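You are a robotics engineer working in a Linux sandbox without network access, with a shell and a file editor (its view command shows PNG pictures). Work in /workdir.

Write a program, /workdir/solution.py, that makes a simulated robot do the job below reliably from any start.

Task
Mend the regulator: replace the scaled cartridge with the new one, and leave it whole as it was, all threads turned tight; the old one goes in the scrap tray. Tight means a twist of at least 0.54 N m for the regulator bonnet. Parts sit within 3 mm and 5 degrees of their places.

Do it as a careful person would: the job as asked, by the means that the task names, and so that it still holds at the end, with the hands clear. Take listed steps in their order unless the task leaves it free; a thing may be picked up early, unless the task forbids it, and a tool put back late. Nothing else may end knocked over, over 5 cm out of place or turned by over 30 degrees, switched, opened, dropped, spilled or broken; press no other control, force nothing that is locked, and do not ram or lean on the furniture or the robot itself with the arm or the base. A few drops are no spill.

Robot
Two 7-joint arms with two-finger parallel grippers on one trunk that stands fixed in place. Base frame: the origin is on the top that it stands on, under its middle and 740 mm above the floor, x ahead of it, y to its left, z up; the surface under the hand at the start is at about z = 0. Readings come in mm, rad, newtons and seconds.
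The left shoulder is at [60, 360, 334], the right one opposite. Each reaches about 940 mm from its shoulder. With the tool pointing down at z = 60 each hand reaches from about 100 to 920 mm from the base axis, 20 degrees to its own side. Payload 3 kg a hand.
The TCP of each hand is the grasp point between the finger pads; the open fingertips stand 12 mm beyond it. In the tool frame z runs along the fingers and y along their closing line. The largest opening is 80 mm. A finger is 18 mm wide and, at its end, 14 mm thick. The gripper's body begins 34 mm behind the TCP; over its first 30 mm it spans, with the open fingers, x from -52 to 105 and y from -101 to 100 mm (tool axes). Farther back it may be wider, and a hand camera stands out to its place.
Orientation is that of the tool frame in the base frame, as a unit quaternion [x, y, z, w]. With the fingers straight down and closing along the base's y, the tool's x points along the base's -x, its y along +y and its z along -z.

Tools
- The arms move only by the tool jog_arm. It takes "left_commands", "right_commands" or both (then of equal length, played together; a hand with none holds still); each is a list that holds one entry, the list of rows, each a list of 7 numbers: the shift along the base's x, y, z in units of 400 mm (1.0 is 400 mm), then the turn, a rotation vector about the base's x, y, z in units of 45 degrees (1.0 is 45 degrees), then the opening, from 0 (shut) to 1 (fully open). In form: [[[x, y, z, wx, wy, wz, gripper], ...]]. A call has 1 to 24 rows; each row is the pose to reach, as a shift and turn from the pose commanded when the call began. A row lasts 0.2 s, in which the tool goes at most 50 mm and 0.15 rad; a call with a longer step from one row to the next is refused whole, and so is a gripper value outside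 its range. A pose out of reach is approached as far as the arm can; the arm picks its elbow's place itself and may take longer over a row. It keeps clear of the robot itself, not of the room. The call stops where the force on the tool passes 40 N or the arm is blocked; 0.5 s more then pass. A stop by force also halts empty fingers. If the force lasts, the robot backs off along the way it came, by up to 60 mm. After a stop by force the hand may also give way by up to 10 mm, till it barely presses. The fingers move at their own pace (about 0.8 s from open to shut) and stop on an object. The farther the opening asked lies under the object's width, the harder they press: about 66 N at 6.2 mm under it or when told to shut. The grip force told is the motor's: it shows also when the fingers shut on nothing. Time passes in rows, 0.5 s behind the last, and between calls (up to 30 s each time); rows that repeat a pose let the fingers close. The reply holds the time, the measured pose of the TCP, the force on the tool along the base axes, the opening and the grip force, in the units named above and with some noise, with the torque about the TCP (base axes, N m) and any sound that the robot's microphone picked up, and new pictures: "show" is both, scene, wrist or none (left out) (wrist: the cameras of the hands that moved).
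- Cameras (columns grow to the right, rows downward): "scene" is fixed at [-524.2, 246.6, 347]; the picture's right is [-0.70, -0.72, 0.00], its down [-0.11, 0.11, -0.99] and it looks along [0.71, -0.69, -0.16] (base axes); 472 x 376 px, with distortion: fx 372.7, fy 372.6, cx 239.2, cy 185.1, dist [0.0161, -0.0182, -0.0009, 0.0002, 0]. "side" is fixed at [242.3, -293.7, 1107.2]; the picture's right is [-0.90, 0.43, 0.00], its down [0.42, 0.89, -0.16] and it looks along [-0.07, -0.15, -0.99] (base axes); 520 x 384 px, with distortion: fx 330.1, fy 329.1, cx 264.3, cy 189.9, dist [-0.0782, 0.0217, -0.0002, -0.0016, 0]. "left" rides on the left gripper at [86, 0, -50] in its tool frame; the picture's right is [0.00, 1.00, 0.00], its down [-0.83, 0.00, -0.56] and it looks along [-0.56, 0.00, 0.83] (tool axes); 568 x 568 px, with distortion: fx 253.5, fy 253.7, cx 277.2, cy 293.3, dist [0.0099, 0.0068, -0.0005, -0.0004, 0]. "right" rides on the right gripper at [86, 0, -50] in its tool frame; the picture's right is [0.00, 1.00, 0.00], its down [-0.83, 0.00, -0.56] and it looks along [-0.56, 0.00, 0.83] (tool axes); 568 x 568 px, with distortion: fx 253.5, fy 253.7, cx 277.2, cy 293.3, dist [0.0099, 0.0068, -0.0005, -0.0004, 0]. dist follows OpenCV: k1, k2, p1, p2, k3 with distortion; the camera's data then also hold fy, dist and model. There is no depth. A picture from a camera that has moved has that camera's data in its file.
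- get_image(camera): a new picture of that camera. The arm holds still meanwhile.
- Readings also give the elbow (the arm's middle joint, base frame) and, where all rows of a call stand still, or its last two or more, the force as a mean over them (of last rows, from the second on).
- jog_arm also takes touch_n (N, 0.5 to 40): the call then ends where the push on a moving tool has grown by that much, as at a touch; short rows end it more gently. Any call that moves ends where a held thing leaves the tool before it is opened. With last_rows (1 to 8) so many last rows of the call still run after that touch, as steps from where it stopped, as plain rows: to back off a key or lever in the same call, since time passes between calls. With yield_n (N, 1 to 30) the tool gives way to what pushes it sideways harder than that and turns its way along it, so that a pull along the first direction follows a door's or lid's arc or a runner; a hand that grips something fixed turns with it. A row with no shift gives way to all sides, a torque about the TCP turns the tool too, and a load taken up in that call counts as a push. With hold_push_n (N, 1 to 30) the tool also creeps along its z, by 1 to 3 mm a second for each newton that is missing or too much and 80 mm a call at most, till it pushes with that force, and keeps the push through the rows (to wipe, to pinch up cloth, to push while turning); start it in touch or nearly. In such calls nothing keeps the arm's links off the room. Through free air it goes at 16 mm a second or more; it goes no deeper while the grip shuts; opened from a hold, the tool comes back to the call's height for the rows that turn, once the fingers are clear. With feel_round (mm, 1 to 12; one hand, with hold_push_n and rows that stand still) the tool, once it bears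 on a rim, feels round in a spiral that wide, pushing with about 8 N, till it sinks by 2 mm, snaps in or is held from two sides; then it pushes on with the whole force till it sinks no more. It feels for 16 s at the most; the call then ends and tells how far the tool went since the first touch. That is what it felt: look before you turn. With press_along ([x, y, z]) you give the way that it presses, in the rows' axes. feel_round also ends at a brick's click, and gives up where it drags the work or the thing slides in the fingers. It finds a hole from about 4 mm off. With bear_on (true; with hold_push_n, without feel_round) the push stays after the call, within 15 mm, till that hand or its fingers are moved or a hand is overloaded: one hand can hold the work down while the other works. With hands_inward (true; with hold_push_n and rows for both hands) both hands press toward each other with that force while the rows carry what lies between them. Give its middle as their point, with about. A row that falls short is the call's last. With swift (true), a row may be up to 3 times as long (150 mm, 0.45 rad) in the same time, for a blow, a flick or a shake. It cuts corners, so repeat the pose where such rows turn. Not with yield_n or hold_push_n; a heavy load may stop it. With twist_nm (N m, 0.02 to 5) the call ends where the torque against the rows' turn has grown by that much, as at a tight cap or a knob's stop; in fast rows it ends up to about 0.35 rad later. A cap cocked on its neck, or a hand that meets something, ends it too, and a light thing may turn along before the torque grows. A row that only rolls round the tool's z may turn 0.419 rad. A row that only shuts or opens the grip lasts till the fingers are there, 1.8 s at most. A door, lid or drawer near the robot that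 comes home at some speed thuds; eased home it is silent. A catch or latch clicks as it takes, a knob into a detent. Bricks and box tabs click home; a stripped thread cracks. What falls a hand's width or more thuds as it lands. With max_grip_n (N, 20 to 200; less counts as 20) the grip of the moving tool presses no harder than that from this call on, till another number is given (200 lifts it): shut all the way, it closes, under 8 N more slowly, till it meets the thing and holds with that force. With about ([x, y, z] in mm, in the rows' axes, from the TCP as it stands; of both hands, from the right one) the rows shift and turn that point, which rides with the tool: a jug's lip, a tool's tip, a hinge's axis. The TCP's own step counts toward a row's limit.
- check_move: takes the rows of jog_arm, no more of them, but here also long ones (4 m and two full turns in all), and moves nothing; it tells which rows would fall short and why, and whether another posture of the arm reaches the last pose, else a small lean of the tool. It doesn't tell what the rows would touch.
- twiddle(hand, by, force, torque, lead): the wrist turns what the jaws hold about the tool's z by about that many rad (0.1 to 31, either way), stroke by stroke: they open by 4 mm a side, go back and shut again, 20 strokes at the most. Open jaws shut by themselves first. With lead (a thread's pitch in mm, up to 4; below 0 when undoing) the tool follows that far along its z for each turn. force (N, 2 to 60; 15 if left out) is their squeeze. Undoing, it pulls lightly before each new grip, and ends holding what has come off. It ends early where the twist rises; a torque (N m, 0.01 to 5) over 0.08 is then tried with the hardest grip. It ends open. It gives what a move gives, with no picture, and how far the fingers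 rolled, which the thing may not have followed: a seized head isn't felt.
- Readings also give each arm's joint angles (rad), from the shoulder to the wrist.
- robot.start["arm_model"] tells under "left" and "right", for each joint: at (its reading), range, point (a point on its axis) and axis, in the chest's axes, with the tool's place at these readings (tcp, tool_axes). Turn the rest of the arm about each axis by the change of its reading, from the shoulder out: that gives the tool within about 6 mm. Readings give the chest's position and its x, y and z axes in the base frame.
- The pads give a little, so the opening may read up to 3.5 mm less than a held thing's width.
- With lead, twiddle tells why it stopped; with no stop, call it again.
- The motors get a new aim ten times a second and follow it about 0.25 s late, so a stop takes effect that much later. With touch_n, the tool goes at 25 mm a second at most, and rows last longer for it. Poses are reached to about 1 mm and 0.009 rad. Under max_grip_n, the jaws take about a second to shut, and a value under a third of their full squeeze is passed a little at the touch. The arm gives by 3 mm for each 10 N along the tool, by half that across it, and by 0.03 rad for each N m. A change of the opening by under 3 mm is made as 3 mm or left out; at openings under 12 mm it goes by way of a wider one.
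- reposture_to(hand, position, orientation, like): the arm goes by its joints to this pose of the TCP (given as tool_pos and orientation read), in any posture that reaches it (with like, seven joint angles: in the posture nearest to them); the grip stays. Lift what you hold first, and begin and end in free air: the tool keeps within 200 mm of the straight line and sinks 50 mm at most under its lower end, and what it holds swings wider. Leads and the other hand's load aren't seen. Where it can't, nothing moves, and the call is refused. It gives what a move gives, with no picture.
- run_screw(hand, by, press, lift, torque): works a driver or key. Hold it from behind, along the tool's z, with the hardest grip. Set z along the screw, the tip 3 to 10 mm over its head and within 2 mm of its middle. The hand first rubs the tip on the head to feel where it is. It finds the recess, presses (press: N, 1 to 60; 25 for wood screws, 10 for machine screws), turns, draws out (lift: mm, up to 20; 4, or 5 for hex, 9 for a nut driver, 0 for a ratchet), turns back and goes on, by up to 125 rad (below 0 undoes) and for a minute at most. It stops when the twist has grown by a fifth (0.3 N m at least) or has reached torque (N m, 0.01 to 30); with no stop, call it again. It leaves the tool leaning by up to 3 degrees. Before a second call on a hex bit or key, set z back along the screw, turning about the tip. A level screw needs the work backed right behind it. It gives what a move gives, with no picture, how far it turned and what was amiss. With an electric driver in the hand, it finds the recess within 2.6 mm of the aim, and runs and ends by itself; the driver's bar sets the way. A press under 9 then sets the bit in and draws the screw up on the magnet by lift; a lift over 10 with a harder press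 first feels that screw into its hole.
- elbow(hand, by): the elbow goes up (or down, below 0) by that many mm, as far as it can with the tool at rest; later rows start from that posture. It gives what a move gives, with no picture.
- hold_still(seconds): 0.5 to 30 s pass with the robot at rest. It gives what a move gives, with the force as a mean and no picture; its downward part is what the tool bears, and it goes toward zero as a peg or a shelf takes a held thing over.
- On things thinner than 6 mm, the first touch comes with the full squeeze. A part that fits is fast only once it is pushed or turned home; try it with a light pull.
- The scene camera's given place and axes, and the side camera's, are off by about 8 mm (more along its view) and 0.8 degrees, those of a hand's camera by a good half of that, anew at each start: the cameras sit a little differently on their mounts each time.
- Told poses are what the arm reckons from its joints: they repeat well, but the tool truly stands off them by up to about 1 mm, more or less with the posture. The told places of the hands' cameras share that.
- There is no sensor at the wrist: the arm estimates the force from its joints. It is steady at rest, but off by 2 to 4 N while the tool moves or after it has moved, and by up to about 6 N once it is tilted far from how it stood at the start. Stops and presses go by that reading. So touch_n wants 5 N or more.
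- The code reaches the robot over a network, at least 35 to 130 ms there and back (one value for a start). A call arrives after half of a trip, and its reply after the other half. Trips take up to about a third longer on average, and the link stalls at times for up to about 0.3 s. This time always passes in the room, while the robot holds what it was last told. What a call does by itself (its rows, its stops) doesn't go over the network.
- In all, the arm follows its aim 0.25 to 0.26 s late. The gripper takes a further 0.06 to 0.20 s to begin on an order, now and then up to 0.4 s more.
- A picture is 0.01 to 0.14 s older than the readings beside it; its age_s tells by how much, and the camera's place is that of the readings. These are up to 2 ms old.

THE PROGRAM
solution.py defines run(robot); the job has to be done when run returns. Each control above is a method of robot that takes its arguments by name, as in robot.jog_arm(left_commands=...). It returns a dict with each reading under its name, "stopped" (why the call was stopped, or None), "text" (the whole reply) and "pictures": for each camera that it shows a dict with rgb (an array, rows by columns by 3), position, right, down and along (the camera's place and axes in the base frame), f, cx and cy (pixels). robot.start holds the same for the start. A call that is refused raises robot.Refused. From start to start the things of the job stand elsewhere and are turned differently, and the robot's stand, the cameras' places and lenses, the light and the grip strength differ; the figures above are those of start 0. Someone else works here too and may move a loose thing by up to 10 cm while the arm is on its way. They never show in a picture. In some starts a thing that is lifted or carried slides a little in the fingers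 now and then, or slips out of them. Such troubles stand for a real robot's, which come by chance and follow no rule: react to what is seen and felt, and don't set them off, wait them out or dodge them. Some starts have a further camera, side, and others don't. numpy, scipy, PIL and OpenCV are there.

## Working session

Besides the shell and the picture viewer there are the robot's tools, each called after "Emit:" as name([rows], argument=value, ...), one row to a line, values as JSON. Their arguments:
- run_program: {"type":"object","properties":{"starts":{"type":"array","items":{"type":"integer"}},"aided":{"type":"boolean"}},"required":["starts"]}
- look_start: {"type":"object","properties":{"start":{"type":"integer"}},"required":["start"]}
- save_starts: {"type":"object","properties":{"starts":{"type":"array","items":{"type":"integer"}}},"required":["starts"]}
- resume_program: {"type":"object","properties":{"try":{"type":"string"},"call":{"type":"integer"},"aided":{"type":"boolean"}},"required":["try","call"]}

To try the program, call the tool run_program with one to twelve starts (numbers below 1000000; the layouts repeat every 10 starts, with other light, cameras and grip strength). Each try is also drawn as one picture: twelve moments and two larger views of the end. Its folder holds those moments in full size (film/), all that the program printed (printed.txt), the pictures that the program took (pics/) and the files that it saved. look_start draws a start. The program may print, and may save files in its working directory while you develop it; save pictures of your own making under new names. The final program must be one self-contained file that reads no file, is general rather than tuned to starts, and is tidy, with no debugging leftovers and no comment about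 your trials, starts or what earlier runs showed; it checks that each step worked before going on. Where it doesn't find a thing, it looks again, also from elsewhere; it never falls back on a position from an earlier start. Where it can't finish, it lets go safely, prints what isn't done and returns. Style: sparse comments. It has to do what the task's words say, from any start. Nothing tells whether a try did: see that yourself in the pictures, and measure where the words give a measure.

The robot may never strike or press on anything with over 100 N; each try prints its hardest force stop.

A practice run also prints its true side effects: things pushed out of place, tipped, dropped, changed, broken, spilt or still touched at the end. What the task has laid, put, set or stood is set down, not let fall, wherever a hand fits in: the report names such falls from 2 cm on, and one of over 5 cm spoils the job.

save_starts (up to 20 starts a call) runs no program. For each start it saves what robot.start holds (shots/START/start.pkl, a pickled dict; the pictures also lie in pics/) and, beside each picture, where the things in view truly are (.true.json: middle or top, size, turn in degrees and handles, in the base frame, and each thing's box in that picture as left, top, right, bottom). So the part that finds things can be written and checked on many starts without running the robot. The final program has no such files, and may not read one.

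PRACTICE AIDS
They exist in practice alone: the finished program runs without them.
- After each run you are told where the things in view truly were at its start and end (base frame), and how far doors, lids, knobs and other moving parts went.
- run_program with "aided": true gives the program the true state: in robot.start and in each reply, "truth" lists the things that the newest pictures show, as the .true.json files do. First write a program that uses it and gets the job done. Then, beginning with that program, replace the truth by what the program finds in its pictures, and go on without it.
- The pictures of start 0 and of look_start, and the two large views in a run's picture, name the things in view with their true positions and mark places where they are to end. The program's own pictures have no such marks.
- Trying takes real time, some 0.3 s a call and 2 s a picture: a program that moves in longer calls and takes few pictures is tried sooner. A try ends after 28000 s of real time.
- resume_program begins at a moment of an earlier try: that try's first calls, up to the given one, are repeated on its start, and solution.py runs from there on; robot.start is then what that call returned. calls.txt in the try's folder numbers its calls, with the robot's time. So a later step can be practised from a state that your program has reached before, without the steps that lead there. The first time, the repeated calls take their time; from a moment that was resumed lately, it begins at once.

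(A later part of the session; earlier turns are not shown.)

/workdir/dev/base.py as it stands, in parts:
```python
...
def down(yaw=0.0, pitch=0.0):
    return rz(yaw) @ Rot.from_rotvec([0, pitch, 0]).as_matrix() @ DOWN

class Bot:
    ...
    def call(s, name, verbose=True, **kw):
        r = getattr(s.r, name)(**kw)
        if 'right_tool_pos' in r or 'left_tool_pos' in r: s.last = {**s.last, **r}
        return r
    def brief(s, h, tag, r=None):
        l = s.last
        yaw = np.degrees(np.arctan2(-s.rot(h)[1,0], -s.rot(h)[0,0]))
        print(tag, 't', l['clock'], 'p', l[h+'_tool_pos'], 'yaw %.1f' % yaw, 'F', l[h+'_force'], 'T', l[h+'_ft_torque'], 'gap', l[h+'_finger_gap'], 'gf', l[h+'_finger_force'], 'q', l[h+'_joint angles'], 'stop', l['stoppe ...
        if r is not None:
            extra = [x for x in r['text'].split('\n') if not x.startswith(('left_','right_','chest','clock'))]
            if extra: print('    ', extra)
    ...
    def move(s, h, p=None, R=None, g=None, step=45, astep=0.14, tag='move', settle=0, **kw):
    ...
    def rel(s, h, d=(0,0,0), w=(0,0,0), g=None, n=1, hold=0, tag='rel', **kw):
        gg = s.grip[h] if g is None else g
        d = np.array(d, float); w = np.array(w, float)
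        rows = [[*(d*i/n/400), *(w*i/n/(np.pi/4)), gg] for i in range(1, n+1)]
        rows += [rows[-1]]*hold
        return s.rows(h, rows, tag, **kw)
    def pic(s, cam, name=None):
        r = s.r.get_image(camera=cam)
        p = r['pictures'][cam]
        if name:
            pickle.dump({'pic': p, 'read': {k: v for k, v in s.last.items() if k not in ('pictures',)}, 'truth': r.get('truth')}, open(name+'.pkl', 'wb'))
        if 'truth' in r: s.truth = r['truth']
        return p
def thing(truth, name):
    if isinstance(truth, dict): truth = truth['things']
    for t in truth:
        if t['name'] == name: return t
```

Emit:
run_program(starts=[3], aided=true)

```text
start 3: the program ran to its end; ended at 22 s after 25 calls; force stops 0; side effects: none; picture: runs/003_start3/film.png
truly, at the start (base frame, mm): new cartridge middle [165.0, 62.0, 28.0], turned -28.0 degrees; regulator bonnet middle [301.0, 50.0, 106.0], turned -90.0 degrees; scrap tray top [116.0, -109.0, 4.0], turned 89.0 degrees; leaflet middle [583.0, 70.0, 133.0], turned -90.0 degrees; diaphragm box middle [661.0, 550.0, 30.0], turned -86.0 degrees; bonnet spanner middle [451.0, -310.0, 22.0], turned 0.0 degrees; tool rest middle [451.0, -310.0, 10.0], turned 0.0 degrees
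truly, at the end (base frame, mm): new cartridge middle [165.0, 62.0, 28.0], turned -28.0 degrees; regulator bonnet middle [301.0, 50.0, 106.0], turned -90.0 degrees; scrap tray top [116.0, -109.0, 4.0], turned 89.0 degrees; scrap tray middle [116.0, -109.0, 13.0], turned 89.0 degrees; leaflet middle [583.0, 70.0, 133.0], turned -90.0 degrees; diaphragm box middle [661.0, 550.0, 30.0], turned -86.0 degrees
-1.0] T [-0.07, 0.18, 0.04] gap 79.9 gf 0.1 q [0.78, 0.243, 0.426, 2.702, -0.443, 0.237, 0.063] stop None
     ["right joints allow a turn about the tool's z of: [2.967, -4.189]"]
move t 13.8 p [165.4, 22.2, 199.2] yaw 90.0 F [-0.6, -0.6, 0.2] T [0.12, 0.1, 0.13] gap 79.9 gf 0.1 q [0.691, -0.278, 0.644, 2.707, 0.262, 0.679, -0.461] stop None
     ["right joints allow a turn about the tool's z of: [2.967, -3.316]"]
move t 15.1 p [302.5, -20.2, 140.3] yaw 90.2 F [-0.3, 0.2, 0.0] T [0.04, 0.15, 0.13] gap 79.9 gf 0.1 q [0.468, -0.009, 0.485, 2.672, 0.021, 0.48, -0.641] stop None
     ["right joints allow a turn about the tool's z of: [2.618, -2.967]"]
move t 16.1 p [300.0, -19.6, 199.9] yaw 90.2 F [0.1, 1.0, -0.2] T [-0.02, 0.09, 0.06] gap 79.9 gf 0.1 q [0.497, -0.19, 0.475, 2.649, 0.145, 0.667, -0.724] stop None
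     ["right joints allow a turn about the tool's z of: [3.491, -2.967]"]
move t 19.2 p [230.6, 29.3, 200.4] yaw -0.3 F [0.2, 1.4, 0.4] T [-0.08, 0.18, 0.12] gap 79.9 gf 0.0 q [0.387, -0.204, 0.792, 2.618, 0.229, 0.682, 0.997] stop None
     ["right joints allow a turn about the tool's z of: [1.571, -4.712]"]
move t 20.4 p [231.1, 30.5, 109.6] yaw 0.2 F [0.1, 0.7, -0.1] T [0.07, 0.04, 0.02] gap 79.9 gf 0.0 q [0.333, 0.152, 0.775, 2.637, -0.264, 0.408, 1.342] stop None
     ["right joints allow a turn about the tool's z of: [0.698, -5.585]"]
move t 21.8 p [230.7, 29.4, 250.0] yaw 0.2 F [-1.0, -0.3, -0.8] T [0.07, -0.03, 0.09] gap 79.9 gf 0.1 q [0.426, -0.337, 0.737, 2.573, 0.304, 0.843, 0.925] stop None
     ["right joints allow a turn about the tool's z of: [1.571, -4.712]"]
{'stopped': None, 'text': 'every row is in reach', 'every row is in reach': '', 'truth': [{'name': 'new cartridge', 'centre': [165.0, 62.0, 28.0], 'size': [40.0, 40.0, 56.0], 'yaw': -28.0, 'tilt': 0, 'foot_top_z': [0.0, 56.0]}, {'name': 'regulator bonnet', 'centre': [301.0, 50.0, 106.0], 'size': [54.0, 54.0, 82.0], 'yaw': -90.0, 'tilt': 0, 'foot_top_z': [65.0, 147.0]}, {'name': 'scrap tray', 'top': [116.0, -109.0, 4.0], 'size': [120.0, 90.0], 'yaw': 89.0}, {'name': 'scrap tray', 'centre': [116.0, -109.0, 13.0], 'size': [130.0, 100.0, 25.0], 'yaw': 89.0, 'tilt': 0, 'foot_top_z': [0.0, 25.0]}, {'name': 'leaflet', 'centre': [583.0, 70.0, 133.0], 'size': [420.0, 193.0, 265.0], 'yaw': -90.0, 'tilt': 0, 'foot_top_z': [0.0, 265.0]}, {'name': 'diaphragm box', 'centre': [661.0, 550.0, 30.0], 'size': [120.0, 70.0, 60.0], 'yaw': -86.0, 'tilt': 0, 'foot_top_z': [0.0, 60.0]}], 'pictures': {}}
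```

```bash
cd /workdir; ls -R runs/003_start3 | head -80; cat runs/003_start3/printed.txt | cut -c1-600; cat runs/003_start3/calls.txt | cut -c1-200 | head -30
```

```text
runs/003_start3:
a1.pkl
a2.pkl
a3.pkl
a4.pkl
a5.pkl
a6.pkl
a7.pkl
a8.pkl
calls.txt
film
film.png
pics
printed.txt
solution.py

runs/003_start3/film:
00_0s.png
01_0s.png
02_6s.png
03_6s.png
04_6s.png
05_12s.png
06_12s.png
07_19s.png
08_19s.png
09_19s.png
10_22s.png
11_22s.png

runs/003_start3/pics:
000_left.json
000_left.png
000_right.json
000_right.png
000_scene.json
000_scene.png
000_side.json
000_side.png
003_right.json
003_right.png
005_right.json
005_right.png
008_right.json
008_right.png
010_right.json
010_right.png
013_right.json
013_right.png
016_right.json
016_right.png
018_right.json
018_right.png
021_right.json
021_right.png
026_right.json
026_right.png
<class 'list'> [{'name': 'new cartridge', 'centre': [165.0, 62.0, 28.0], 'size': [40.0, 40.0, 56.0], 'yaw': -28.0, 'tilt': 0, 'foot_top_z': [0.0, 56.0]}, {'name': 'regulator bonnet', 'centre': [301.0, 50.0, 106.0], 'size': [54.0, 54.0, 82.0], 'yaw': -90.0, 'tilt': 0, 'foot_top_z': [65.0, 147.0]}, {'name': 'scrap tray', 'top': [116.0, -109.0, 4.0], 'size': [120.0, 90.0], 'yaw': 89.0}, {'name': 'leaflet', 'centre': [583.0, 70.0, 133.0], 'size': [420.0, 193.0, 265.0], 'yaw': -90.0, 'tilt': 0, 'foot_top_z': [0.0, 265.0]}, {'name': 'diaphragm box', 'centre': [661.0, 550.0, 30.0], 'size': [120.0, 70
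['Refused', 'start']
move t 1.7 p [399.2, -129.9, 379.4] yaw -0.0 F [-0.8, 0.1, 1.5] T [0.12, 0.12, -0.03] gap 79.9 gf 0.1 q [0.394, -0.464, 0.178, 2.412, 0.084, 1.187, 0.524] stop None
     ["right joints allow a turn about the tool's z of: [2.094, -5.236]"]
move t 3.3 p [301.7, 49.7, 301.0] yaw -0.1 F [-0.7, 0.1, 2.5] T [0.04, 0.01, 0.11] gap 79.9 gf 0.0 q [0.52, -0.201, 0.504, 2.353, 0.113, 0.97, 0.953] stop None
     ["right joints allow a turn about the tool's z of: [1.745, -4.712]"]
dict_keys(['stopped', 'text', 'taken', 'truth', 'pictures']) taken
move t 4.5 p [301.0, 50.4, 199.2] yaw 0.1 F [-0.5, 0.7, -0.4] T [-0.04, 0.09, 0.05] gap 79.9 gf 0.0 q [0.504, -0.009, 0.534, 2.463, 0.016, 0.684, 1.026] stop None
     ["right joints allow a turn about the tool's z of: [1.047, -4.538]"]
move t 5.6 p [361.5, 49.3, 200.5] yaw 0.1 F [-0.1, 0.3, -2.0] T [0.16, 0.14, 0.15] gap 79.9 gf 0.0 q [0.456, 0.087, 0.48, 2.346, -0.063, 0.724, 0.979] stop None
     ["right joints allow a turn about the tool's z of: [1.047, -5.236]"]
move t 6.6 p [300.5, 50.5, 164.7] yaw -0.2 F [-0.3, 0.5, -0.2] T [-0.03, 0.13, 0.16] gap 79.9 gf 0.1 q [0.511, 0.079, 0.522, 2.48, -0.072, 0.59, 1.096] stop None
     ["right joints allow a turn about the tool's z of: [0.873, -5.411]"]
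move t 7.4 p [301.0, 49.8, 200.4] yaw -0.1 F [-0.3, 1.5, -1.0] T [-0.07, 0.14, 0.06] gap 79.9 gf 0.0 q [0.508, -0.014, 0.532, 2.463, 0.01, 0.688, 1.033] stop None
     ["right joints allow a turn about the tool's z of: [1.047, -4.538]"]
move t 10.4 p [165.0, 61.8, 199.7] yaw 90.3 F [-1.5, 1.0, -1.4] T [-0.01, -0.15, 0.04] gap 79.9 gf 0.1 q [0.745, -0.143, 0.593, 2.594, 0.122, 0.67, -0.339] stop None
     ["right joints allow a turn about the tool's z of: [2.443, -3.316]"]
move t 11.6 p [165.2, 62.1, 74.9] yaw 90.2 F [-1.2, 0.0, -0.4] T [0.07, 0.04, -0.06] gap 79.9 gf 0.1 q [0.78, 0.267, 0.476, 2.59, -0.382, 0.337, 0.031] stop None
     ["right joints allow a turn about the tool's z of: [2.967, -4.189]"]
move t 12.4 p [164.3, 22.1, 60.6] yaw 89.7 F [-0.2, 0.8, -1.0] T [-0.07, 0.18, 0.04] gap 79.9 gf 0.1 q [0.78, 0.243, 0.426, 2.702, -0.443, 0.237, 0.063] stop None
     ["right joints allow a turn about the tool's z of: [2.967, -4.189]"]
move t 13.8 p [165.4, 22.2, 199.2] yaw 90.0 F [-0.6, -0.6, 0.2] T [0.12, 0.1, 0.13] gap 79.9 gf 0.1 q [0.691, -0.278, 0.644, 2.707, 0.262, 0.679, -0.461] stop None
     ["right joints allow a turn about the tool's z of: [2.967, -3.316]"]
move t 15.1 p [302.5, -20.2, 140.3] yaw 90.2 F [-0.3, 0.2, 0.0] T [0.04, 0.15, 0.13] gap 79.9 gf 0.1 q [0.468, -0.009, 0.485, 2.672, 0.021, 0.48, -0.641] stop None
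     ["right joints allow a turn about the tool's z of: [2.618, -2.967]"]
move t 16.1 p [300.0, -19.6, 199.9] yaw 90.2 F [0.1, 1.0, -0.2] T [-0.02, 0.09, 0.06] gap 79.9 gf 0.1 q [0.497, -0.19, 0.475, 2.649, 0.145, 0.667, -0.724] stop None
     ["right joints allow a turn about the tool's z of: [3.491, -2.967]"]
move t 19.2 p [230.6, 29.3, 200.4] yaw -0.3 F [0.2, 1.4, 0.4] T [-0.08, 0.18, 0.12] gap 79.9 gf 0.0 q [0.387, -0.204, 0.792, 2.618, 0.229, 0.682, 0.997] stop None
     ["right joints allow a turn about the tool's z of: [1.571, -4.712]"]
move t 20.4 p [231.1, 30.5, 109.6] yaw 0.2 F [0.1, 0.7, -0.1] T [0.07, 0.04, 0.02] gap 79.9 gf 0.0 q [0.333, 0.152, 0.775, 2.637, -0.264, 0.408, 1.342] stop None
     ["right joints allow a turn about the tool's z of: [0.698, -5.585]"]
move t 21.8 p [230.7, 29.4, 250.0] yaw 0.2 F [-1.0, -0.3, -0.8] T [0.07, -0.03, 0.09] gap 79.9 gf 0.1 q [0.426, -0.337, 0.737, 2.573, 0.304, 0.843, 0.925] stop None
     ["right joints allow a turn about the tool's z of: [1.571, -4.712]"]
{'stopped': None, 'text': 'every row is in reach', 'every row is in reach': '', 'truth': [{'name': 'new cartridge', 'centre': [165.0, 62.0, 28.0], 'size': [40.0, 40.0, 56.0], 'yaw': -28.0, 'tilt': 0, 'foot_top_z': [0.0, 56.0]}, {'name': 'regulator bonnet', 'centre': [301.0, 50.0, 106.0], 'size': [54.0, 54.0, 82.0], 'yaw': -90.0, 'tilt': 0, 'foot_top_z': [65.0, 147.0]}, {'name': 'scrap tray', 'top': [116.0, -109.0, 4.0], 'size': [120.0, 90.0], 'yaw': 89.0}, {'name': 'scrap tray', 'centre': [116.0, -109.0, 13.0], 'size': [130.0, 100.0, 25.0], 'yaw': 89.0, 'tilt': 0, 'foot_top_z': [0.0, 25.0]}, {
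1 1.7 s jog_arm
2 3.3 s jog_arm
3 3.3 s get_image
4 4.5 s jog_arm
5 4.5 s get_image
6 5.6 s jog_arm
7 5.7 s get_image
8 6.6 s jog_arm
9 6.7 s get_image
10 7.4 s jog_arm
11 10.4 s jog_arm
12 10.4 s get_image
13 11.6 s jog_arm
14 11.6 s get_image
15 12.4 s jog_arm
16 12.4 s get_image
17 13.8 s jog_arm
18 15.1 s jog_arm
19 15.1 s get_image
20 16.1 s jog_arm
21 19.2 s jog_arm
22 20.4 s jog_arm
23 20.4 s get_image
24 21.8 s jog_arm
25 21.8 s check_move
```

View /workdir/runs/003_start3/film.png

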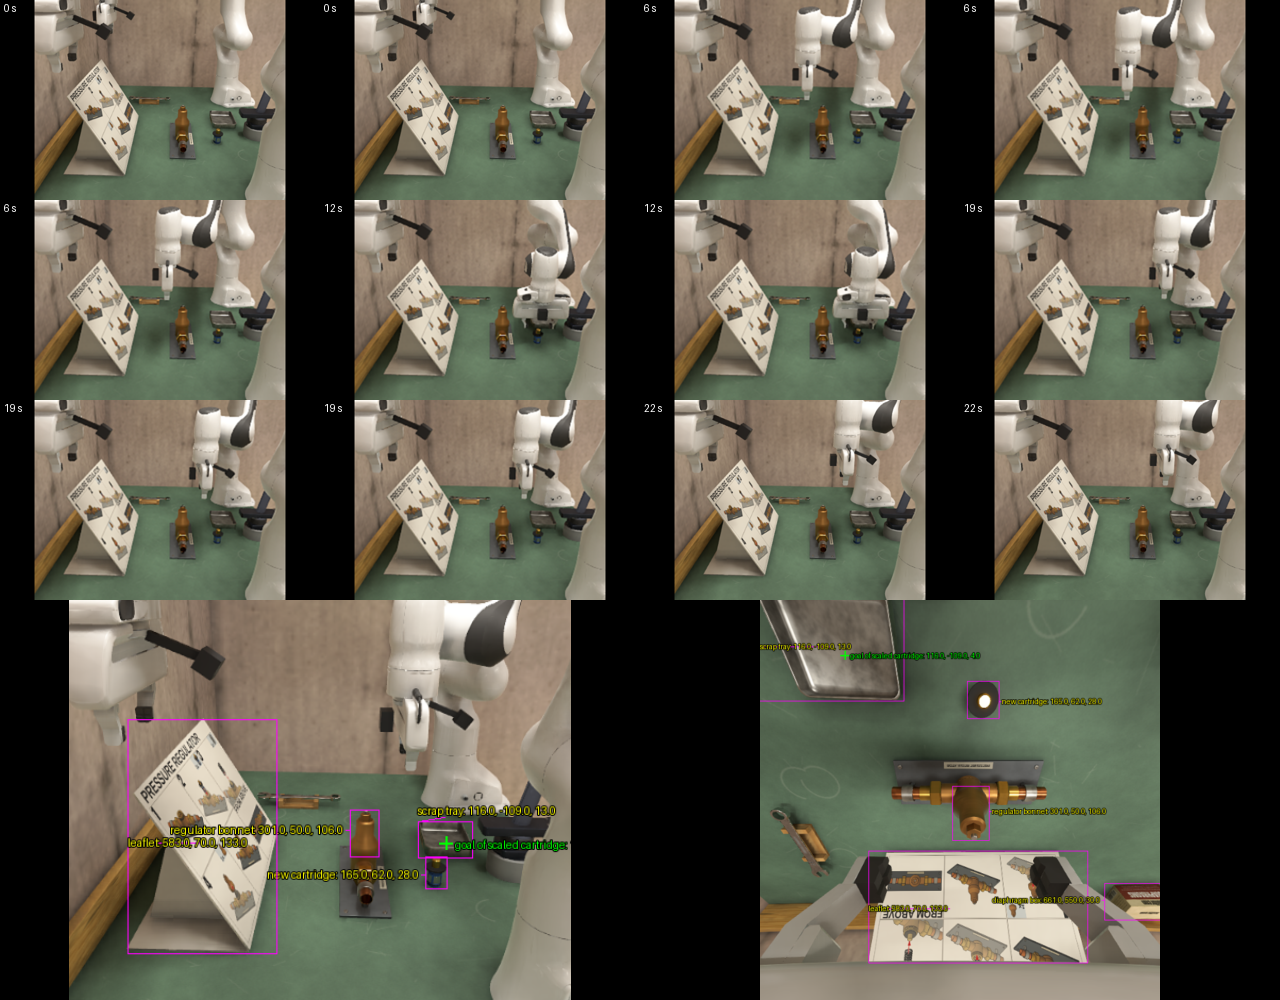

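```bash
cd /workdir; cat > dev/mont.py <<'EOF'
import sys, cv2, numpy as np, pickle, os
def load(f):
    if f.endswith('.pkl'): return pickle.load(open(f,'rb'))['pic']['rgb'][:,:,::-1].copy()
    return cv2.imread(f)
def mont(ims, out, cols=3, size=None, labels=None):
    hs=max(i.shape[0] for i in ims); ws=max(i.shape[1] for i in ims)
    cells=[]
    for k,i in enumerate(ims):
        c=np.zeros((hs,ws,3),np.uint8); c[:i.shape[0],:i.shape[1]]=i
        if size: c=cv2.resize(c,(size,int(size*hs/ws)),interpolation=cv2.INTER_CUBIC if size>ws else cv2.INTER_AREA)
        if labels: cv2.putText(c,labels[k],(3,16),0,0.55,(0,255,255),1,cv2.LINE_AA)
        cells.append(c)
    while len(cells)%cols: cells.append(np.zeros_like(cells[0]))
    cv2.imwrite(out,np.vstack([np.hstack(cells[i:i+cols]) for i in range(0,len(cells),cols)]))
if __name__=='__main__':
    out,cols,size=sys.argv[1],int(sys.argv[2]),int(sys.argv[3]); fs=sys.argv[4:]
    mont([load(f) for f in fs],out,cols,size or None,['/'.join(f.split('/')[-3:]).replace('/pics','')[-34:] for f in fs])
EOF
python3 dev/mont.py view/a.png 3 0 runs/003_start3/a?.pkl
```

```text
(no output)
```

View /workdir/view/a.png

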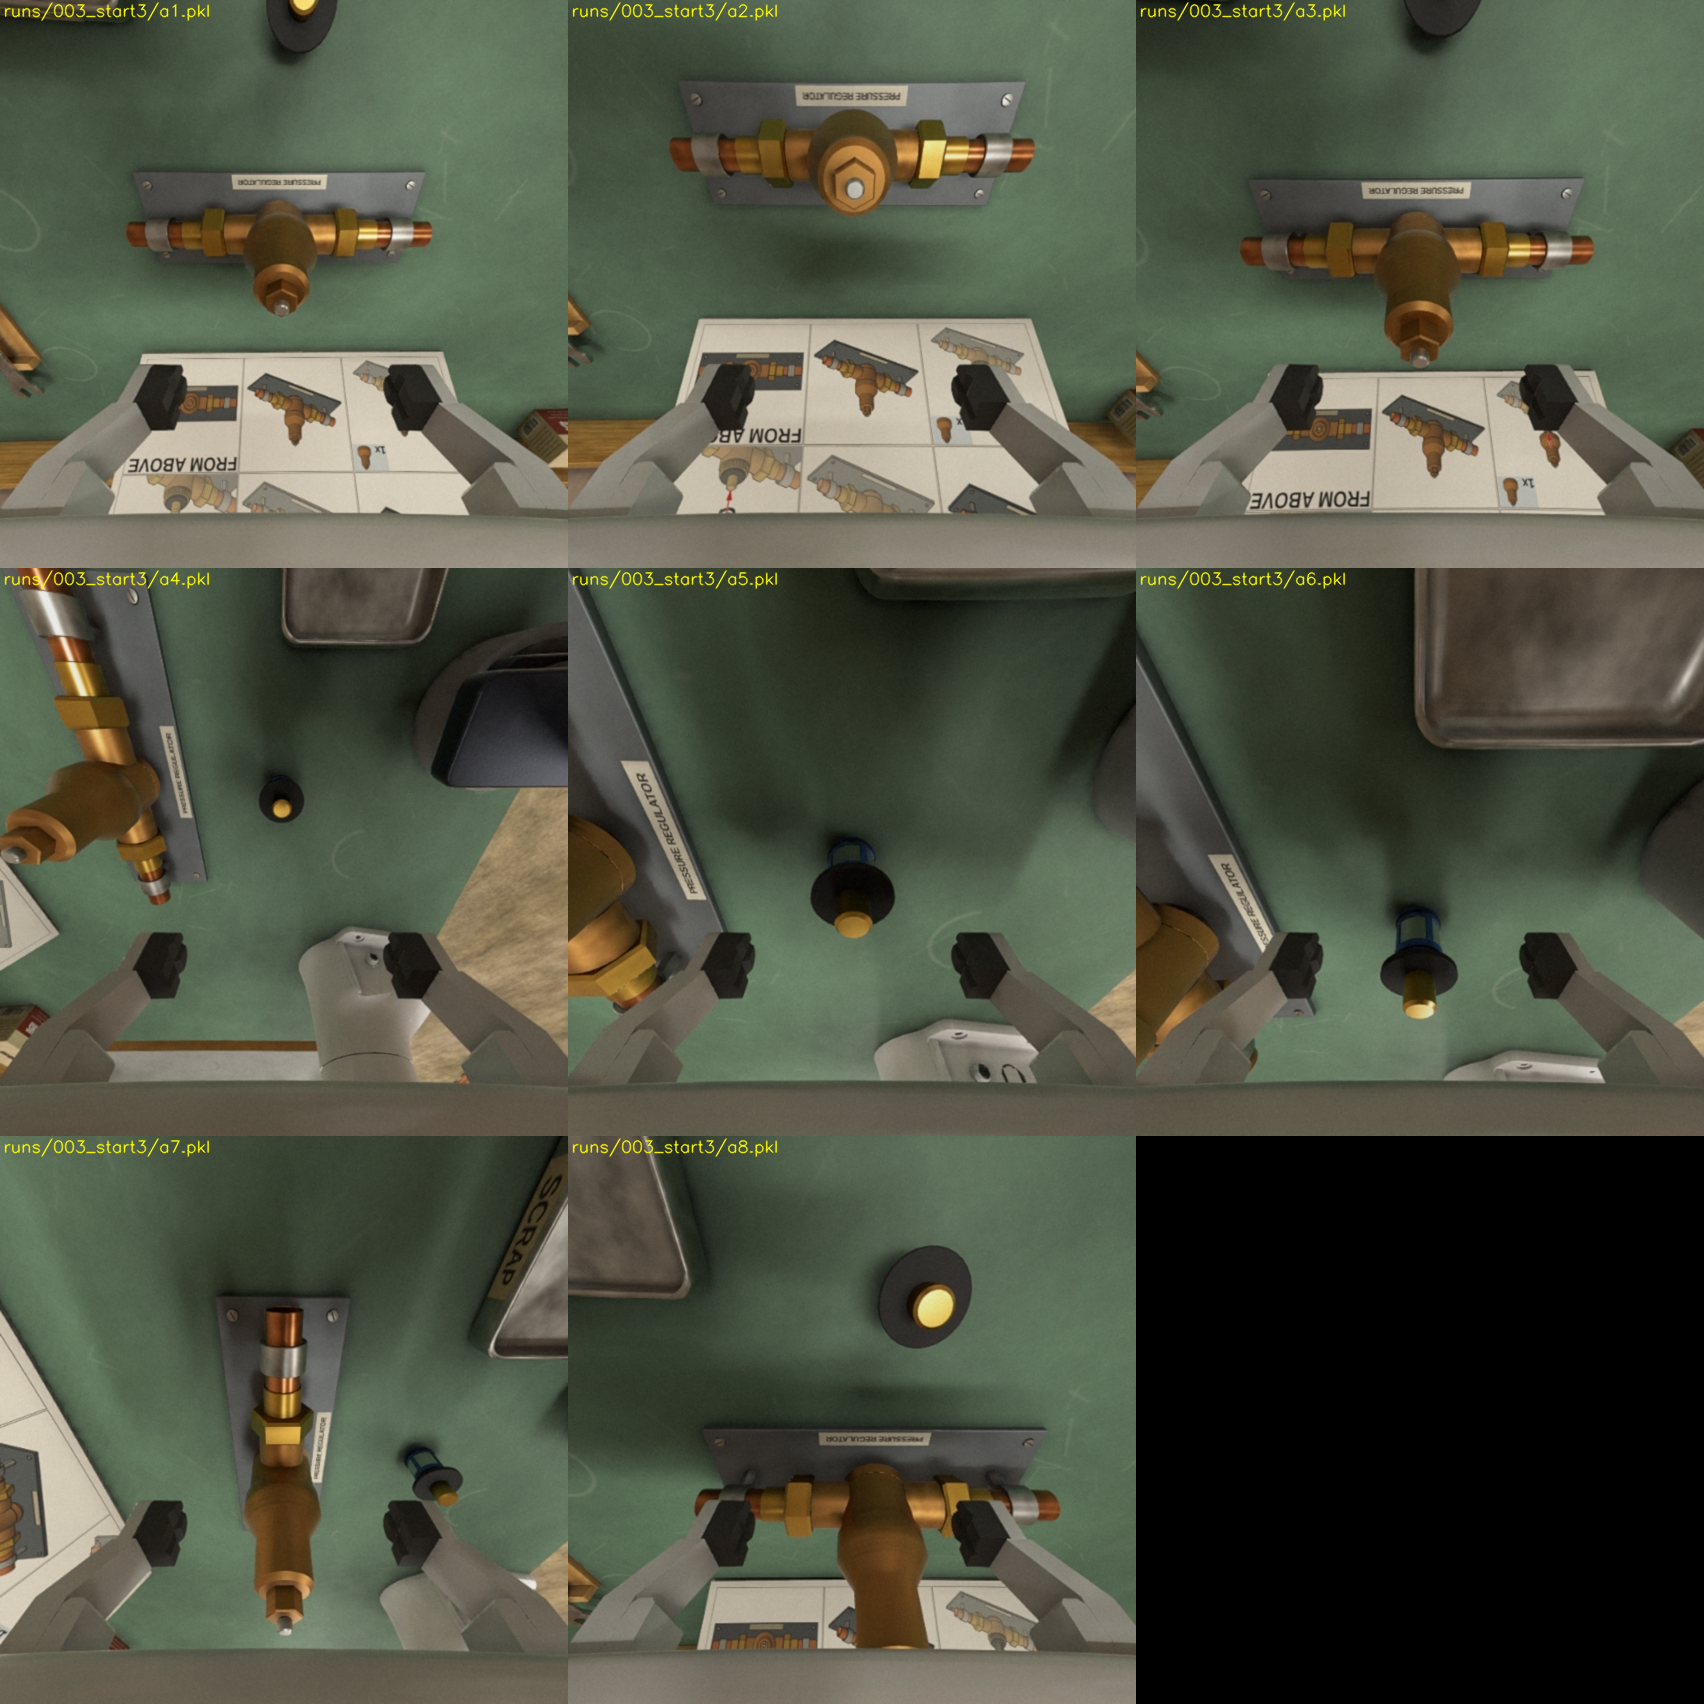

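```bash
cd /workdir; cat > dev/e2.py <<'EOF'
def run(robot):
    b = Bot(robot)
    T = robot.start['truth']
    B = np.array(thing(T, 'regulator bonnet')['centre']); C = np.array(thing(T, 'new cartridge')['centre'])
    h = 'right'
    b.move(h, [400, -130, 380])
    b.move(h, [B[0], B[1], 250], down(0))
    b.move(h, [B[0], B[1], 160], down(0), settle=2)
    b.move(h, [B[0], B[1], 120], down(0), settle=2, step=20)
    b.pic(h, 'b0')
    b.rel(h, g=0, hold=3, tag='grip')
    b.pic(h, 'b1'); print(thing(b.truth, 'regulator bonnet'))
    for i in range(12):
        r = b.rel(h, w=(0,0,0.02), hold=2, tag='turn')
        print(thing(r['truth'], 'regulator bonnet'))
    b.pic(h, 'b2'); print(thing(b.truth, 'regulator bonnet'))
    for i in range(4):
        r = b.rel(h, w=(0,0,0.3), n=3, hold=2, tag='turn')
        print(thing(r['truth'], 'regulator bonnet'))
    b.pic(h, 'b3'); print(thing(b.truth, 'regulator bonnet'))
    for i in range(6):
        r = b.call('twiddle', hand=h, by=-3.14, lead=-1.5, force=30)
        b.brief(h, 'twiddle', r)
        print(thing(r['truth'], 'regulator bonnet'))
        if b.last[h+'_finger_force'] > 5: break
    b.pic(h, 'b4'); print(b.truth)
EOF
cat dev/base.py dev/e2.py > solution.py
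```

```text
(no output)
```

Emit:
run_program(starts=[3], aided=true)

```text
start 3: the program ran to its end; ended at 139 s after 32 calls; force stops 0; side effects: prv bonnet is still touched; picture: runs/004_start3/film.png
truly, at the start (base frame, mm): new cartridge middle [165.0, 62.0, 28.0], turned -28.0 degrees; regulator bonnet middle [301.0, 50.0, 106.0], turned -90.0 degrees; scrap tray top [116.0, -109.0, 4.0], turned 89.0 degrees; leaflet middle [583.0, 70.0, 133.0], turned -90.0 degrees; diaphragm box middle [661.0, 550.0, 30.0], turned -86.0 degrees; bonnet spanner middle [451.0, -310.0, 22.0], turned 0.0 degrees; tool rest middle [451.0, -310.0, 10.0], turned 0.0 degrees
truly, at the end (base frame, mm): new cartridge middle [165.0, 62.0, 28.0], turned -28.0 degrees; regulator bonnet middle [301.0, 50.0, 118.0], turned -7.0 degrees; scrap tray top [116.0, -109.0, 4.0], turned 89.0 degrees; scrap tray middle [116.0, -109.0, 13.0], turned 89.0 degrees; leaflet middle [583.0, 70.0, 133.0], turned -90.0 degrees; bonnet spanner middle [451.0, -310.0, 22.0], turned 0.0 degrees; diaphragm box middle [661.0, 550.0, 30.0], turned -86.0 degrees; tool rest middle [451.0, -310.0, 10.0], turned 0.0 degrees
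 -0.826, 0.677, -2.979] stop None
     ['fingers rolled: -3.142', 'strokes: 2']
{'name': 'regulator bonnet', 'centre': [301.0, 50.0, 109.0], 'size': [54.0, 54.0, 82.0], 'yaw': 172.0, 'tilt': 0, 'foot_top_z': [68.0, 150.0]}
twiddle t 100.4 p [301.2, 49.2, 123.6] yaw -96.2 F [-1.1, 0.9, -0.4] T [-0.07, 0.02, -0.01] gap 51.6 gf 0.0 q [-0.225, 0.511, 1.189, 2.433, -0.813, 0.668, -3.0] stop None
     ['fingers rolled: -3.142', 'strokes: 2']
{'name': 'regulator bonnet', 'centre': [301.0, 50.0, 110.0], 'size': [54.0, 54.0, 82.0], 'yaw': -7.0, 'tilt': 0, 'foot_top_z': [69.0, 151.0]}
twiddle t 120.4 p [301.2, 50.1, 124.2] yaw -96.0 F [-0.5, -0.2, -0.3] T [0.13, -0.04, 0.04] gap 51.6 gf 0.1 q [-0.225, 0.517, 1.192, 2.428, -0.815, 0.677, -3.002] stop None
     ['fingers rolled: -3.142', 'strokes: 2']
{'name': 'regulator bonnet', 'centre': [301.0, 50.0, 111.0], 'size': [54.0, 54.0, 82.0], 'yaw': 173.0, 'tilt': 0, 'foot_top_z': [70.0, 152.0]}
twiddle t 138.9 p [301.2, 49.5, 130.3] yaw -96.2 F [-0.3, 0.8, -2.4] T [0.01, 0.01, -0.01] gap 33.5 gf 26.4 q [-0.248, 0.503, 1.218, 2.433, -0.794, 0.686, -3.014] stop it has come off its thread and is still held
     ['fingers rolled: -3.142', 'strokes: 2', 'stopped: it has come off its thread and is still held']
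{'name': 'regulator bonnet', 'centre': [301.0, 50.0, 118.0], 'size': [54.0, 54.0, 82.0], 'yaw': -7.0, 'tilt': 0, 'foot_top_z': [77.0, 159.0]}
[{'name': 'new cartridge', 'centre': [165.0, 62.0, 28.0], 'size': [40.0, 40.0, 56.0], 'yaw': -28.0, 'tilt': 0, 'foot_top_z': [0.0, 56.0]}, {'name': 'regulator bonnet', 'centre': [301.0, 50.0, 118.0], 'size': [54.0, 54.0, 82.0], 'yaw': -7.0, 'tilt': 0, 'foot_top_z': [77.0, 159.0]}, {'name': 'scrap tray', 'top': [116.0, -109.0, 4.0], 'size': [120.0, 90.0], 'yaw': 89.0}, {'name': 'scrap tray', 'centre': [116.0, -109.0, 13.0], 'size': [130.0, 100.0, 25.0], 'yaw': 89.0, 'tilt': 0, 'foot_top_z': [0.0, 25.0]}, {'name': 'leaflet', 'centre': [583.0, 70.0, 133.0], 'size': [420.0, 193.0, 265.0], 'yaw': -90.0, 'tilt': 0, 'foot_top_z': [0.0, 265.0]}, {'name': 'bonnet spanner', 'centre': [451.0, -310.0, 22.0], 'size': [213.0, 38.0, 10.0], 'yaw': 0.0, 'tilt': 2, 'foot_top_z': [17.0, 28.0], 'handles': [[452.0, -311.0, 22.0]]}, {'name': 'diaphragm box', 'centre': [661.0, 550.0, 30.0], 'size': [120.0, 70.0, 60.0], 'yaw': -86.0, 'tilt': 0, 'foot_top_z': [0.0, 60.0]}, {'name': 'tool rest', 'centre': [451.0, -310.0, 10.0], 'size': [102.0, 50.0, 20.0], 'yaw': 0.0, 'tilt': 0, 'foot_top_z': [0.0, 20.0]}]
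```

```bash
cd /workdir; cat runs/004_start3/printed.txt | grep -v 'joints allow' | sed "s/{'name': 'regulator bonnet', //; s/'size': \[54.0, 54.0, 82.0\], //" | cut -c1-260; python3 dev/mont.py view/a.png 3 0 runs/004_start3/b?.pkl
```

```text
move t 2.3 p [400.0, -130.3, 379.9] yaw -0.0 F [-0.7, 0.3, 1.5] T [0.06, 0.12, -0.03] gap 79.9 gf 0.1 q [0.394, -0.463, 0.176, 2.409, 0.084, 1.19, 0.522] stop None
move t 4.1 p [301.0, 51.0, 250.6] yaw -0.1 F [0.4, 1.0, -0.8] T [0.01, 0.07, 0.12] gap 79.9 gf 0.0 q [0.52, -0.115, 0.518, 2.414, 0.073, 0.833, 0.988] stop None
move t 5.6 p [301.7, 49.8, 159.5] yaw -0.0 F [-0.4, 0.8, 0.6] T [0.05, 0.06, 0.1] gap 79.9 gf 0.0 q [0.513, 0.094, 0.518, 2.478, -0.086, 0.583, 1.1] stop None
move t 7.0 p [301.2, 50.0, 119.8] yaw -0.0 F [-0.2, 0.2, 0.0] T [0.02, 0.14, 0.12] gap 79.9 gf 0.1 q [0.536, 0.206, 0.476, 2.48, -0.202, 0.487, 1.183] stop None
grip t 9.0 p [301.2, 49.8, 119.8] yaw -0.0 F [-0.4, -1.1, -0.3] T [0.02, 0.14, 0.12] gap 33.8 gf 68.3 q [0.536, 0.206, 0.476, 2.48, -0.202, 0.487, 1.183] stop None
'centre': [301.0, 50.0, 106.0], 'yaw': -90.0, 'tilt': 0, 'foot_top_z': [65.0, 147.0]}
turn t 10.9 p [301.2, 49.8, 119.8] yaw 0.1 F [2.4, 0.6, -0.2] T [0.02, 0.15, -0.36] gap 33.8 gf 67.8 q [0.536, 0.206, 0.476, 2.48, -0.202, 0.487, 1.183] stop None
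'centre': [301.0, 50.0, 106.0], 'yaw': -90.0, 'tilt': 0, 'foot_top_z': [65.0, 147.0]}
turn t 12.1 p [301.2, 49.8, 119.8] yaw 0.3 F [2.0, 1.4, -0.3] T [0.01, 0.14, -0.89] gap 33.8 gf 67.7 q [0.536, 0.206, 0.478, 2.48, -0.202, 0.487, 1.178] stop None
'centre': [301.0, 50.0, 106.0], 'yaw': -90.0, 'tilt': 0, 'foot_top_z': [65.0, 147.0]}
turn t 13.2 p [301.2, 49.8, 119.8] yaw 1.7 F [1.9, 1.4, -0.5] T [0.05, 0.11, -0.84] gap 33.8 gf 68.0 q [0.532, 0.206, 0.48, 2.48, -0.204, 0.487, 1.155] stop None
'centre': [301.0, 50.0, 106.0], 'yaw': -89.0, 'tilt': 0, 'foot_top_z': [65.0, 147.0]}
turn t 14.4 p [301.2, 49.8, 119.9] yaw 2.9 F [1.9, 1.0, -0.2] T [0.1, 0.11, -0.87] gap 33.8 gf 67.4 q [0.529, 0.206, 0.483, 2.48, -0.206, 0.487, 1.136] stop None
'centre': [301.0, 50.0, 106.0], 'yaw': -87.0, 'tilt': 0, 'foot_top_z': [65.0, 147.0]}
turn t 15.5 p [301.2, 49.8, 119.9] yaw 4.2 F [1.8, 1.2, -0.2] T [0.08, 0.1, -0.84] gap 33.8 gf 67.8 q [0.525, 0.206, 0.487, 2.48, -0.208, 0.487, 1.115] stop None
'centre': [301.0, 50.0, 106.0], 'yaw': -86.0, 'tilt': 0, 'foot_top_z': [65.0, 147.0]}
turn t 16.6 p [301.2, 49.8, 119.9] yaw 4.9 F [2.2, 1.3, 0.2] T [0.09, 0.11, -0.88] gap 33.8 gf 68.5 q [0.524, 0.206, 0.489, 2.48, -0.208, 0.487, 1.103] stop None
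'centre': [301.0, 50.0, 106.0], 'yaw': -86.0, 'tilt': 0, 'foot_top_z': [65.0, 147.0]}
turn t 17.8 p [301.2, 49.8, 119.9] yaw 6.2 F [2.2, 1.3, 0.2] T [0.12, 0.13, -0.85] gap 33.8 gf 67.8 q [0.52, 0.206, 0.492, 2.48, -0.209, 0.489, 1.08] stop None
'centre': [301.0, 50.0, 106.0], 'yaw': -84.0, 'tilt': 0, 'foot_top_z': [65.0, 147.0]}
turn t 18.9 p [301.2, 49.8, 119.9] yaw 7.7 F [2.9, 1.0, 0.4] T [0.1, 0.16, -0.83] gap 33.8 gf 67.6 q [0.517, 0.208, 0.496, 2.48, -0.211, 0.489, 1.056] stop None
'centre': [301.0, 50.0, 106.0], 'yaw': -83.0, 'tilt': 0, 'foot_top_z': [65.0, 147.0]}
turn t 20.1 p [301.2, 49.8, 119.9] yaw 8.6 F [3.0, 0.6, -0.1] T [0.13, 0.16, -0.79] gap 33.8 gf 68.4 q [0.515, 0.208, 0.497, 2.48, -0.213, 0.489, 1.042] stop None
'centre': [301.0, 50.0, 106.0], 'yaw': -82.0, 'tilt': 0, 'foot_top_z': [65.0, 147.0]}
turn t 21.2 p [301.2, 49.8, 119.9] yaw 10.1 F [2.8, 0.6, -0.5] T [0.13, 0.15, -0.74] gap 33.8 gf 67.5 q [0.511, 0.208, 0.501, 2.48, -0.215, 0.489, 1.016] stop None
'centre': [301.0, 50.0, 106.0], 'yaw': -81.0, 'tilt': 0, 'foot_top_z': [65.0, 147.0]}
turn t 22.4 p [301.2, 49.8, 119.9] yaw 11.4 F [2.5, 0.5, -0.7] T [0.11, 0.1, -0.67] gap 33.8 gf 67.5 q [0.508, 0.208, 0.503, 2.48, -0.216, 0.489, 0.997] stop None
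'centre': [301.0, 50.0, 106.0], 'yaw': -80.0, 'tilt': 0, 'foot_top_z': [65.0, 147.0]}
turn t 23.5 p [301.2, 49.8, 119.9] yaw 12.5 F [2.5, 0.9, -0.2] T [0.11, 0.1, -0.62] gap 33.8 gf 67.8 q [0.504, 0.208, 0.506, 2.48, -0.216, 0.489, 0.977] stop None
'centre': [301.0, 50.0, 106.0], 'yaw': -79.0, 'tilt': 0, 'foot_top_z': [65.0, 147.0]}
'centre': [301.0, 50.0, 106.0], 'yaw': -79.0, 'tilt': 0, 'foot_top_z': [65.0, 147.0]}
turn t 25.1 p [301.2, 49.8, 120.0] yaw 31.0 F [2.6, 0.7, 0.9] T [0.13, 0.06, 0.02] gap 33.8 gf 67.5 q [0.457, 0.215, 0.552, 2.478, -0.239, 0.49, 0.67] stop None
'centre': [301.0, 50.0, 106.0], 'yaw': -60.0, 'tilt': 0, 'foot_top_z': [65.0, 147.0]}
turn t 26.7 p [301.2, 49.7, 120.1] yaw 48.0 F [3.9, 0.4, 1.2] T [0.04, 0.02, 0.07] gap 33.8 gf 68.2 q [0.414, 0.22, 0.593, 2.478, -0.262, 0.494, 0.387] stop None
'centre': [301.0, 50.0, 106.0], 'yaw': -43.0, 'tilt': 0, 'foot_top_z': [65.0, 147.0]}
turn t 28.2 p [301.2, 49.7, 120.2] yaw 65.3 F [1.7, 1.0, 1.1] T [0.05, -0.09, 0.12] gap 33.8 gf 68.3 q [0.367, 0.227, 0.637, 2.477, -0.286, 0.497, 0.105] stop None
'centre': [301.0, 50.0, 106.0], 'yaw': -26.0, 'tilt': 0, 'foot_top_z': [65.0, 147.0]}
turn t 29.8 p [301.2, 49.7, 120.3] yaw 82.6 F [4.2, -0.4, 0.0] T [0.11, 0.07, 0.1] gap 33.8 gf 68.2 q [0.318, 0.236, 0.682, 2.475, -0.314, 0.501, -0.178] stop None
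'centre': [301.0, 50.0, 106.0], 'yaw': -8.0, 'tilt': 0, 'foot_top_z': [65.0, 147.0]}
'centre': [301.0, 50.0, 106.0], 'yaw': -8.0, 'tilt': 0, 'foot_top_z': [65.0, 147.0]}
twiddle t 40.0 p [301.4, 49.9, 121.4] yaw -97.3 F [-1.5, -0.5, 1.5] T [0.07, -0.05, 0.02] gap 51.8 gf 0.0 q [-0.22, 0.529, 1.185, 2.424, -0.836, 0.684, -2.965] stop None
     ['fingers rolled: -3.142', 'strokes: 2']
'centre': [301.0, 50.0, 107.0], 'yaw': 172.0, 'tilt': 0, 'foot_top_z': [66.0, 148.0]}
twiddle t 60.3 p [301.4, 49.7, 122.2] yaw -96.6 F [-0.2, 0.2, 0.3] T [0.07, 0.01, 0.17] gap 51.8 gf 0.0 q [-0.218, 0.52, 1.187, 2.426, -0.831, 0.684, -2.976] stop None
     ['fingers rolled: -3.142', 'strokes: 2']
'centre': [301.0, 50.0, 108.0], 'yaw': -8.0, 'tilt': 0, 'foot_top_z': [67.0, 149.0]}
twiddle t 80.6 p [301.3, 49.9, 122.9] yaw -96.6 F [-0.6, 1.4, -0.9] T [-0.12, 0.06, 0.06] gap 51.8 gf 0.0 q [-0.216, 0.511, 1.185, 2.429, -0.826, 0.677, -2.979] stop None
     ['fingers rolled: -3.142', 'strokes: 2']
'centre': [301.0, 50.0, 109.0], 'yaw': 172.0, 'tilt': 0, 'foot_top_z': [68.0, 150.0]}
twiddle t 100.4 p [301.2, 49.2, 123.6] yaw -96.2 F [-1.1, 0.9, -0.4] T [-0.07, 0.02, -0.01] gap 51.6 gf 0.0 q [-0.225, 0.511, 1.189, 2.433, -0.813, 0.668, -3.0] stop None
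     ['fingers rolled: -3.142', 'strokes: 2']
'centre': [301.0, 50.0, 110.0], 'yaw': -7.0, 'tilt': 0, 'foot_top_z': [69.0, 151.0]}
twiddle t 120.4 p [301.2, 50.1, 124.2] yaw -96.0 F [-0.5, -0.2, -0.3] T [0.13, -0.04, 0.04] gap 51.6 gf 0.1 q [-0.225, 0.517, 1.192, 2.428, -0.815, 0.677, -3.002] stop None
     ['fingers rolled: -3.142', 'strokes: 2']
'centre': [301.0, 50.0, 111.0], 'yaw': 173.0, 'tilt': 0, 'foot_top_z': [70.0, 152.0]}
twiddle t 138.9 p [301.2, 49.5, 130.3] yaw -96.2 F [-0.3, 0.8, -2.4] T [0.01, 0.01, -0.01] gap 33.5 gf 26.4 q [-0.248, 0.503, 1.218, 2.433, -0.794, 0.686, -3.014] stop it has come off its thread and is still held
     ['fingers rolled: -3.142', 'strokes: 2', 'stopped: it has come off its thread and is still held']
'centre': [301.0, 50.0, 118.0], 'yaw': -7.0, 'tilt': 0, 'foot_top_z': [77.0, 159.0]}
[{'name': 'new cartridge', 'centre': [165.0, 62.0, 28.0], 'size': [40.0, 40.0, 56.0], 'yaw': -28.0, 'tilt': 0, 'foot_top_z': [0.0, 56.0]}, 'centre': [301.0, 50.0, 118.0], 'yaw': -7.0, 'tilt': 0, 'foot_top_z': [77.0, 159.0]}, {'name': 'scrap tray', 'top': [116.
```

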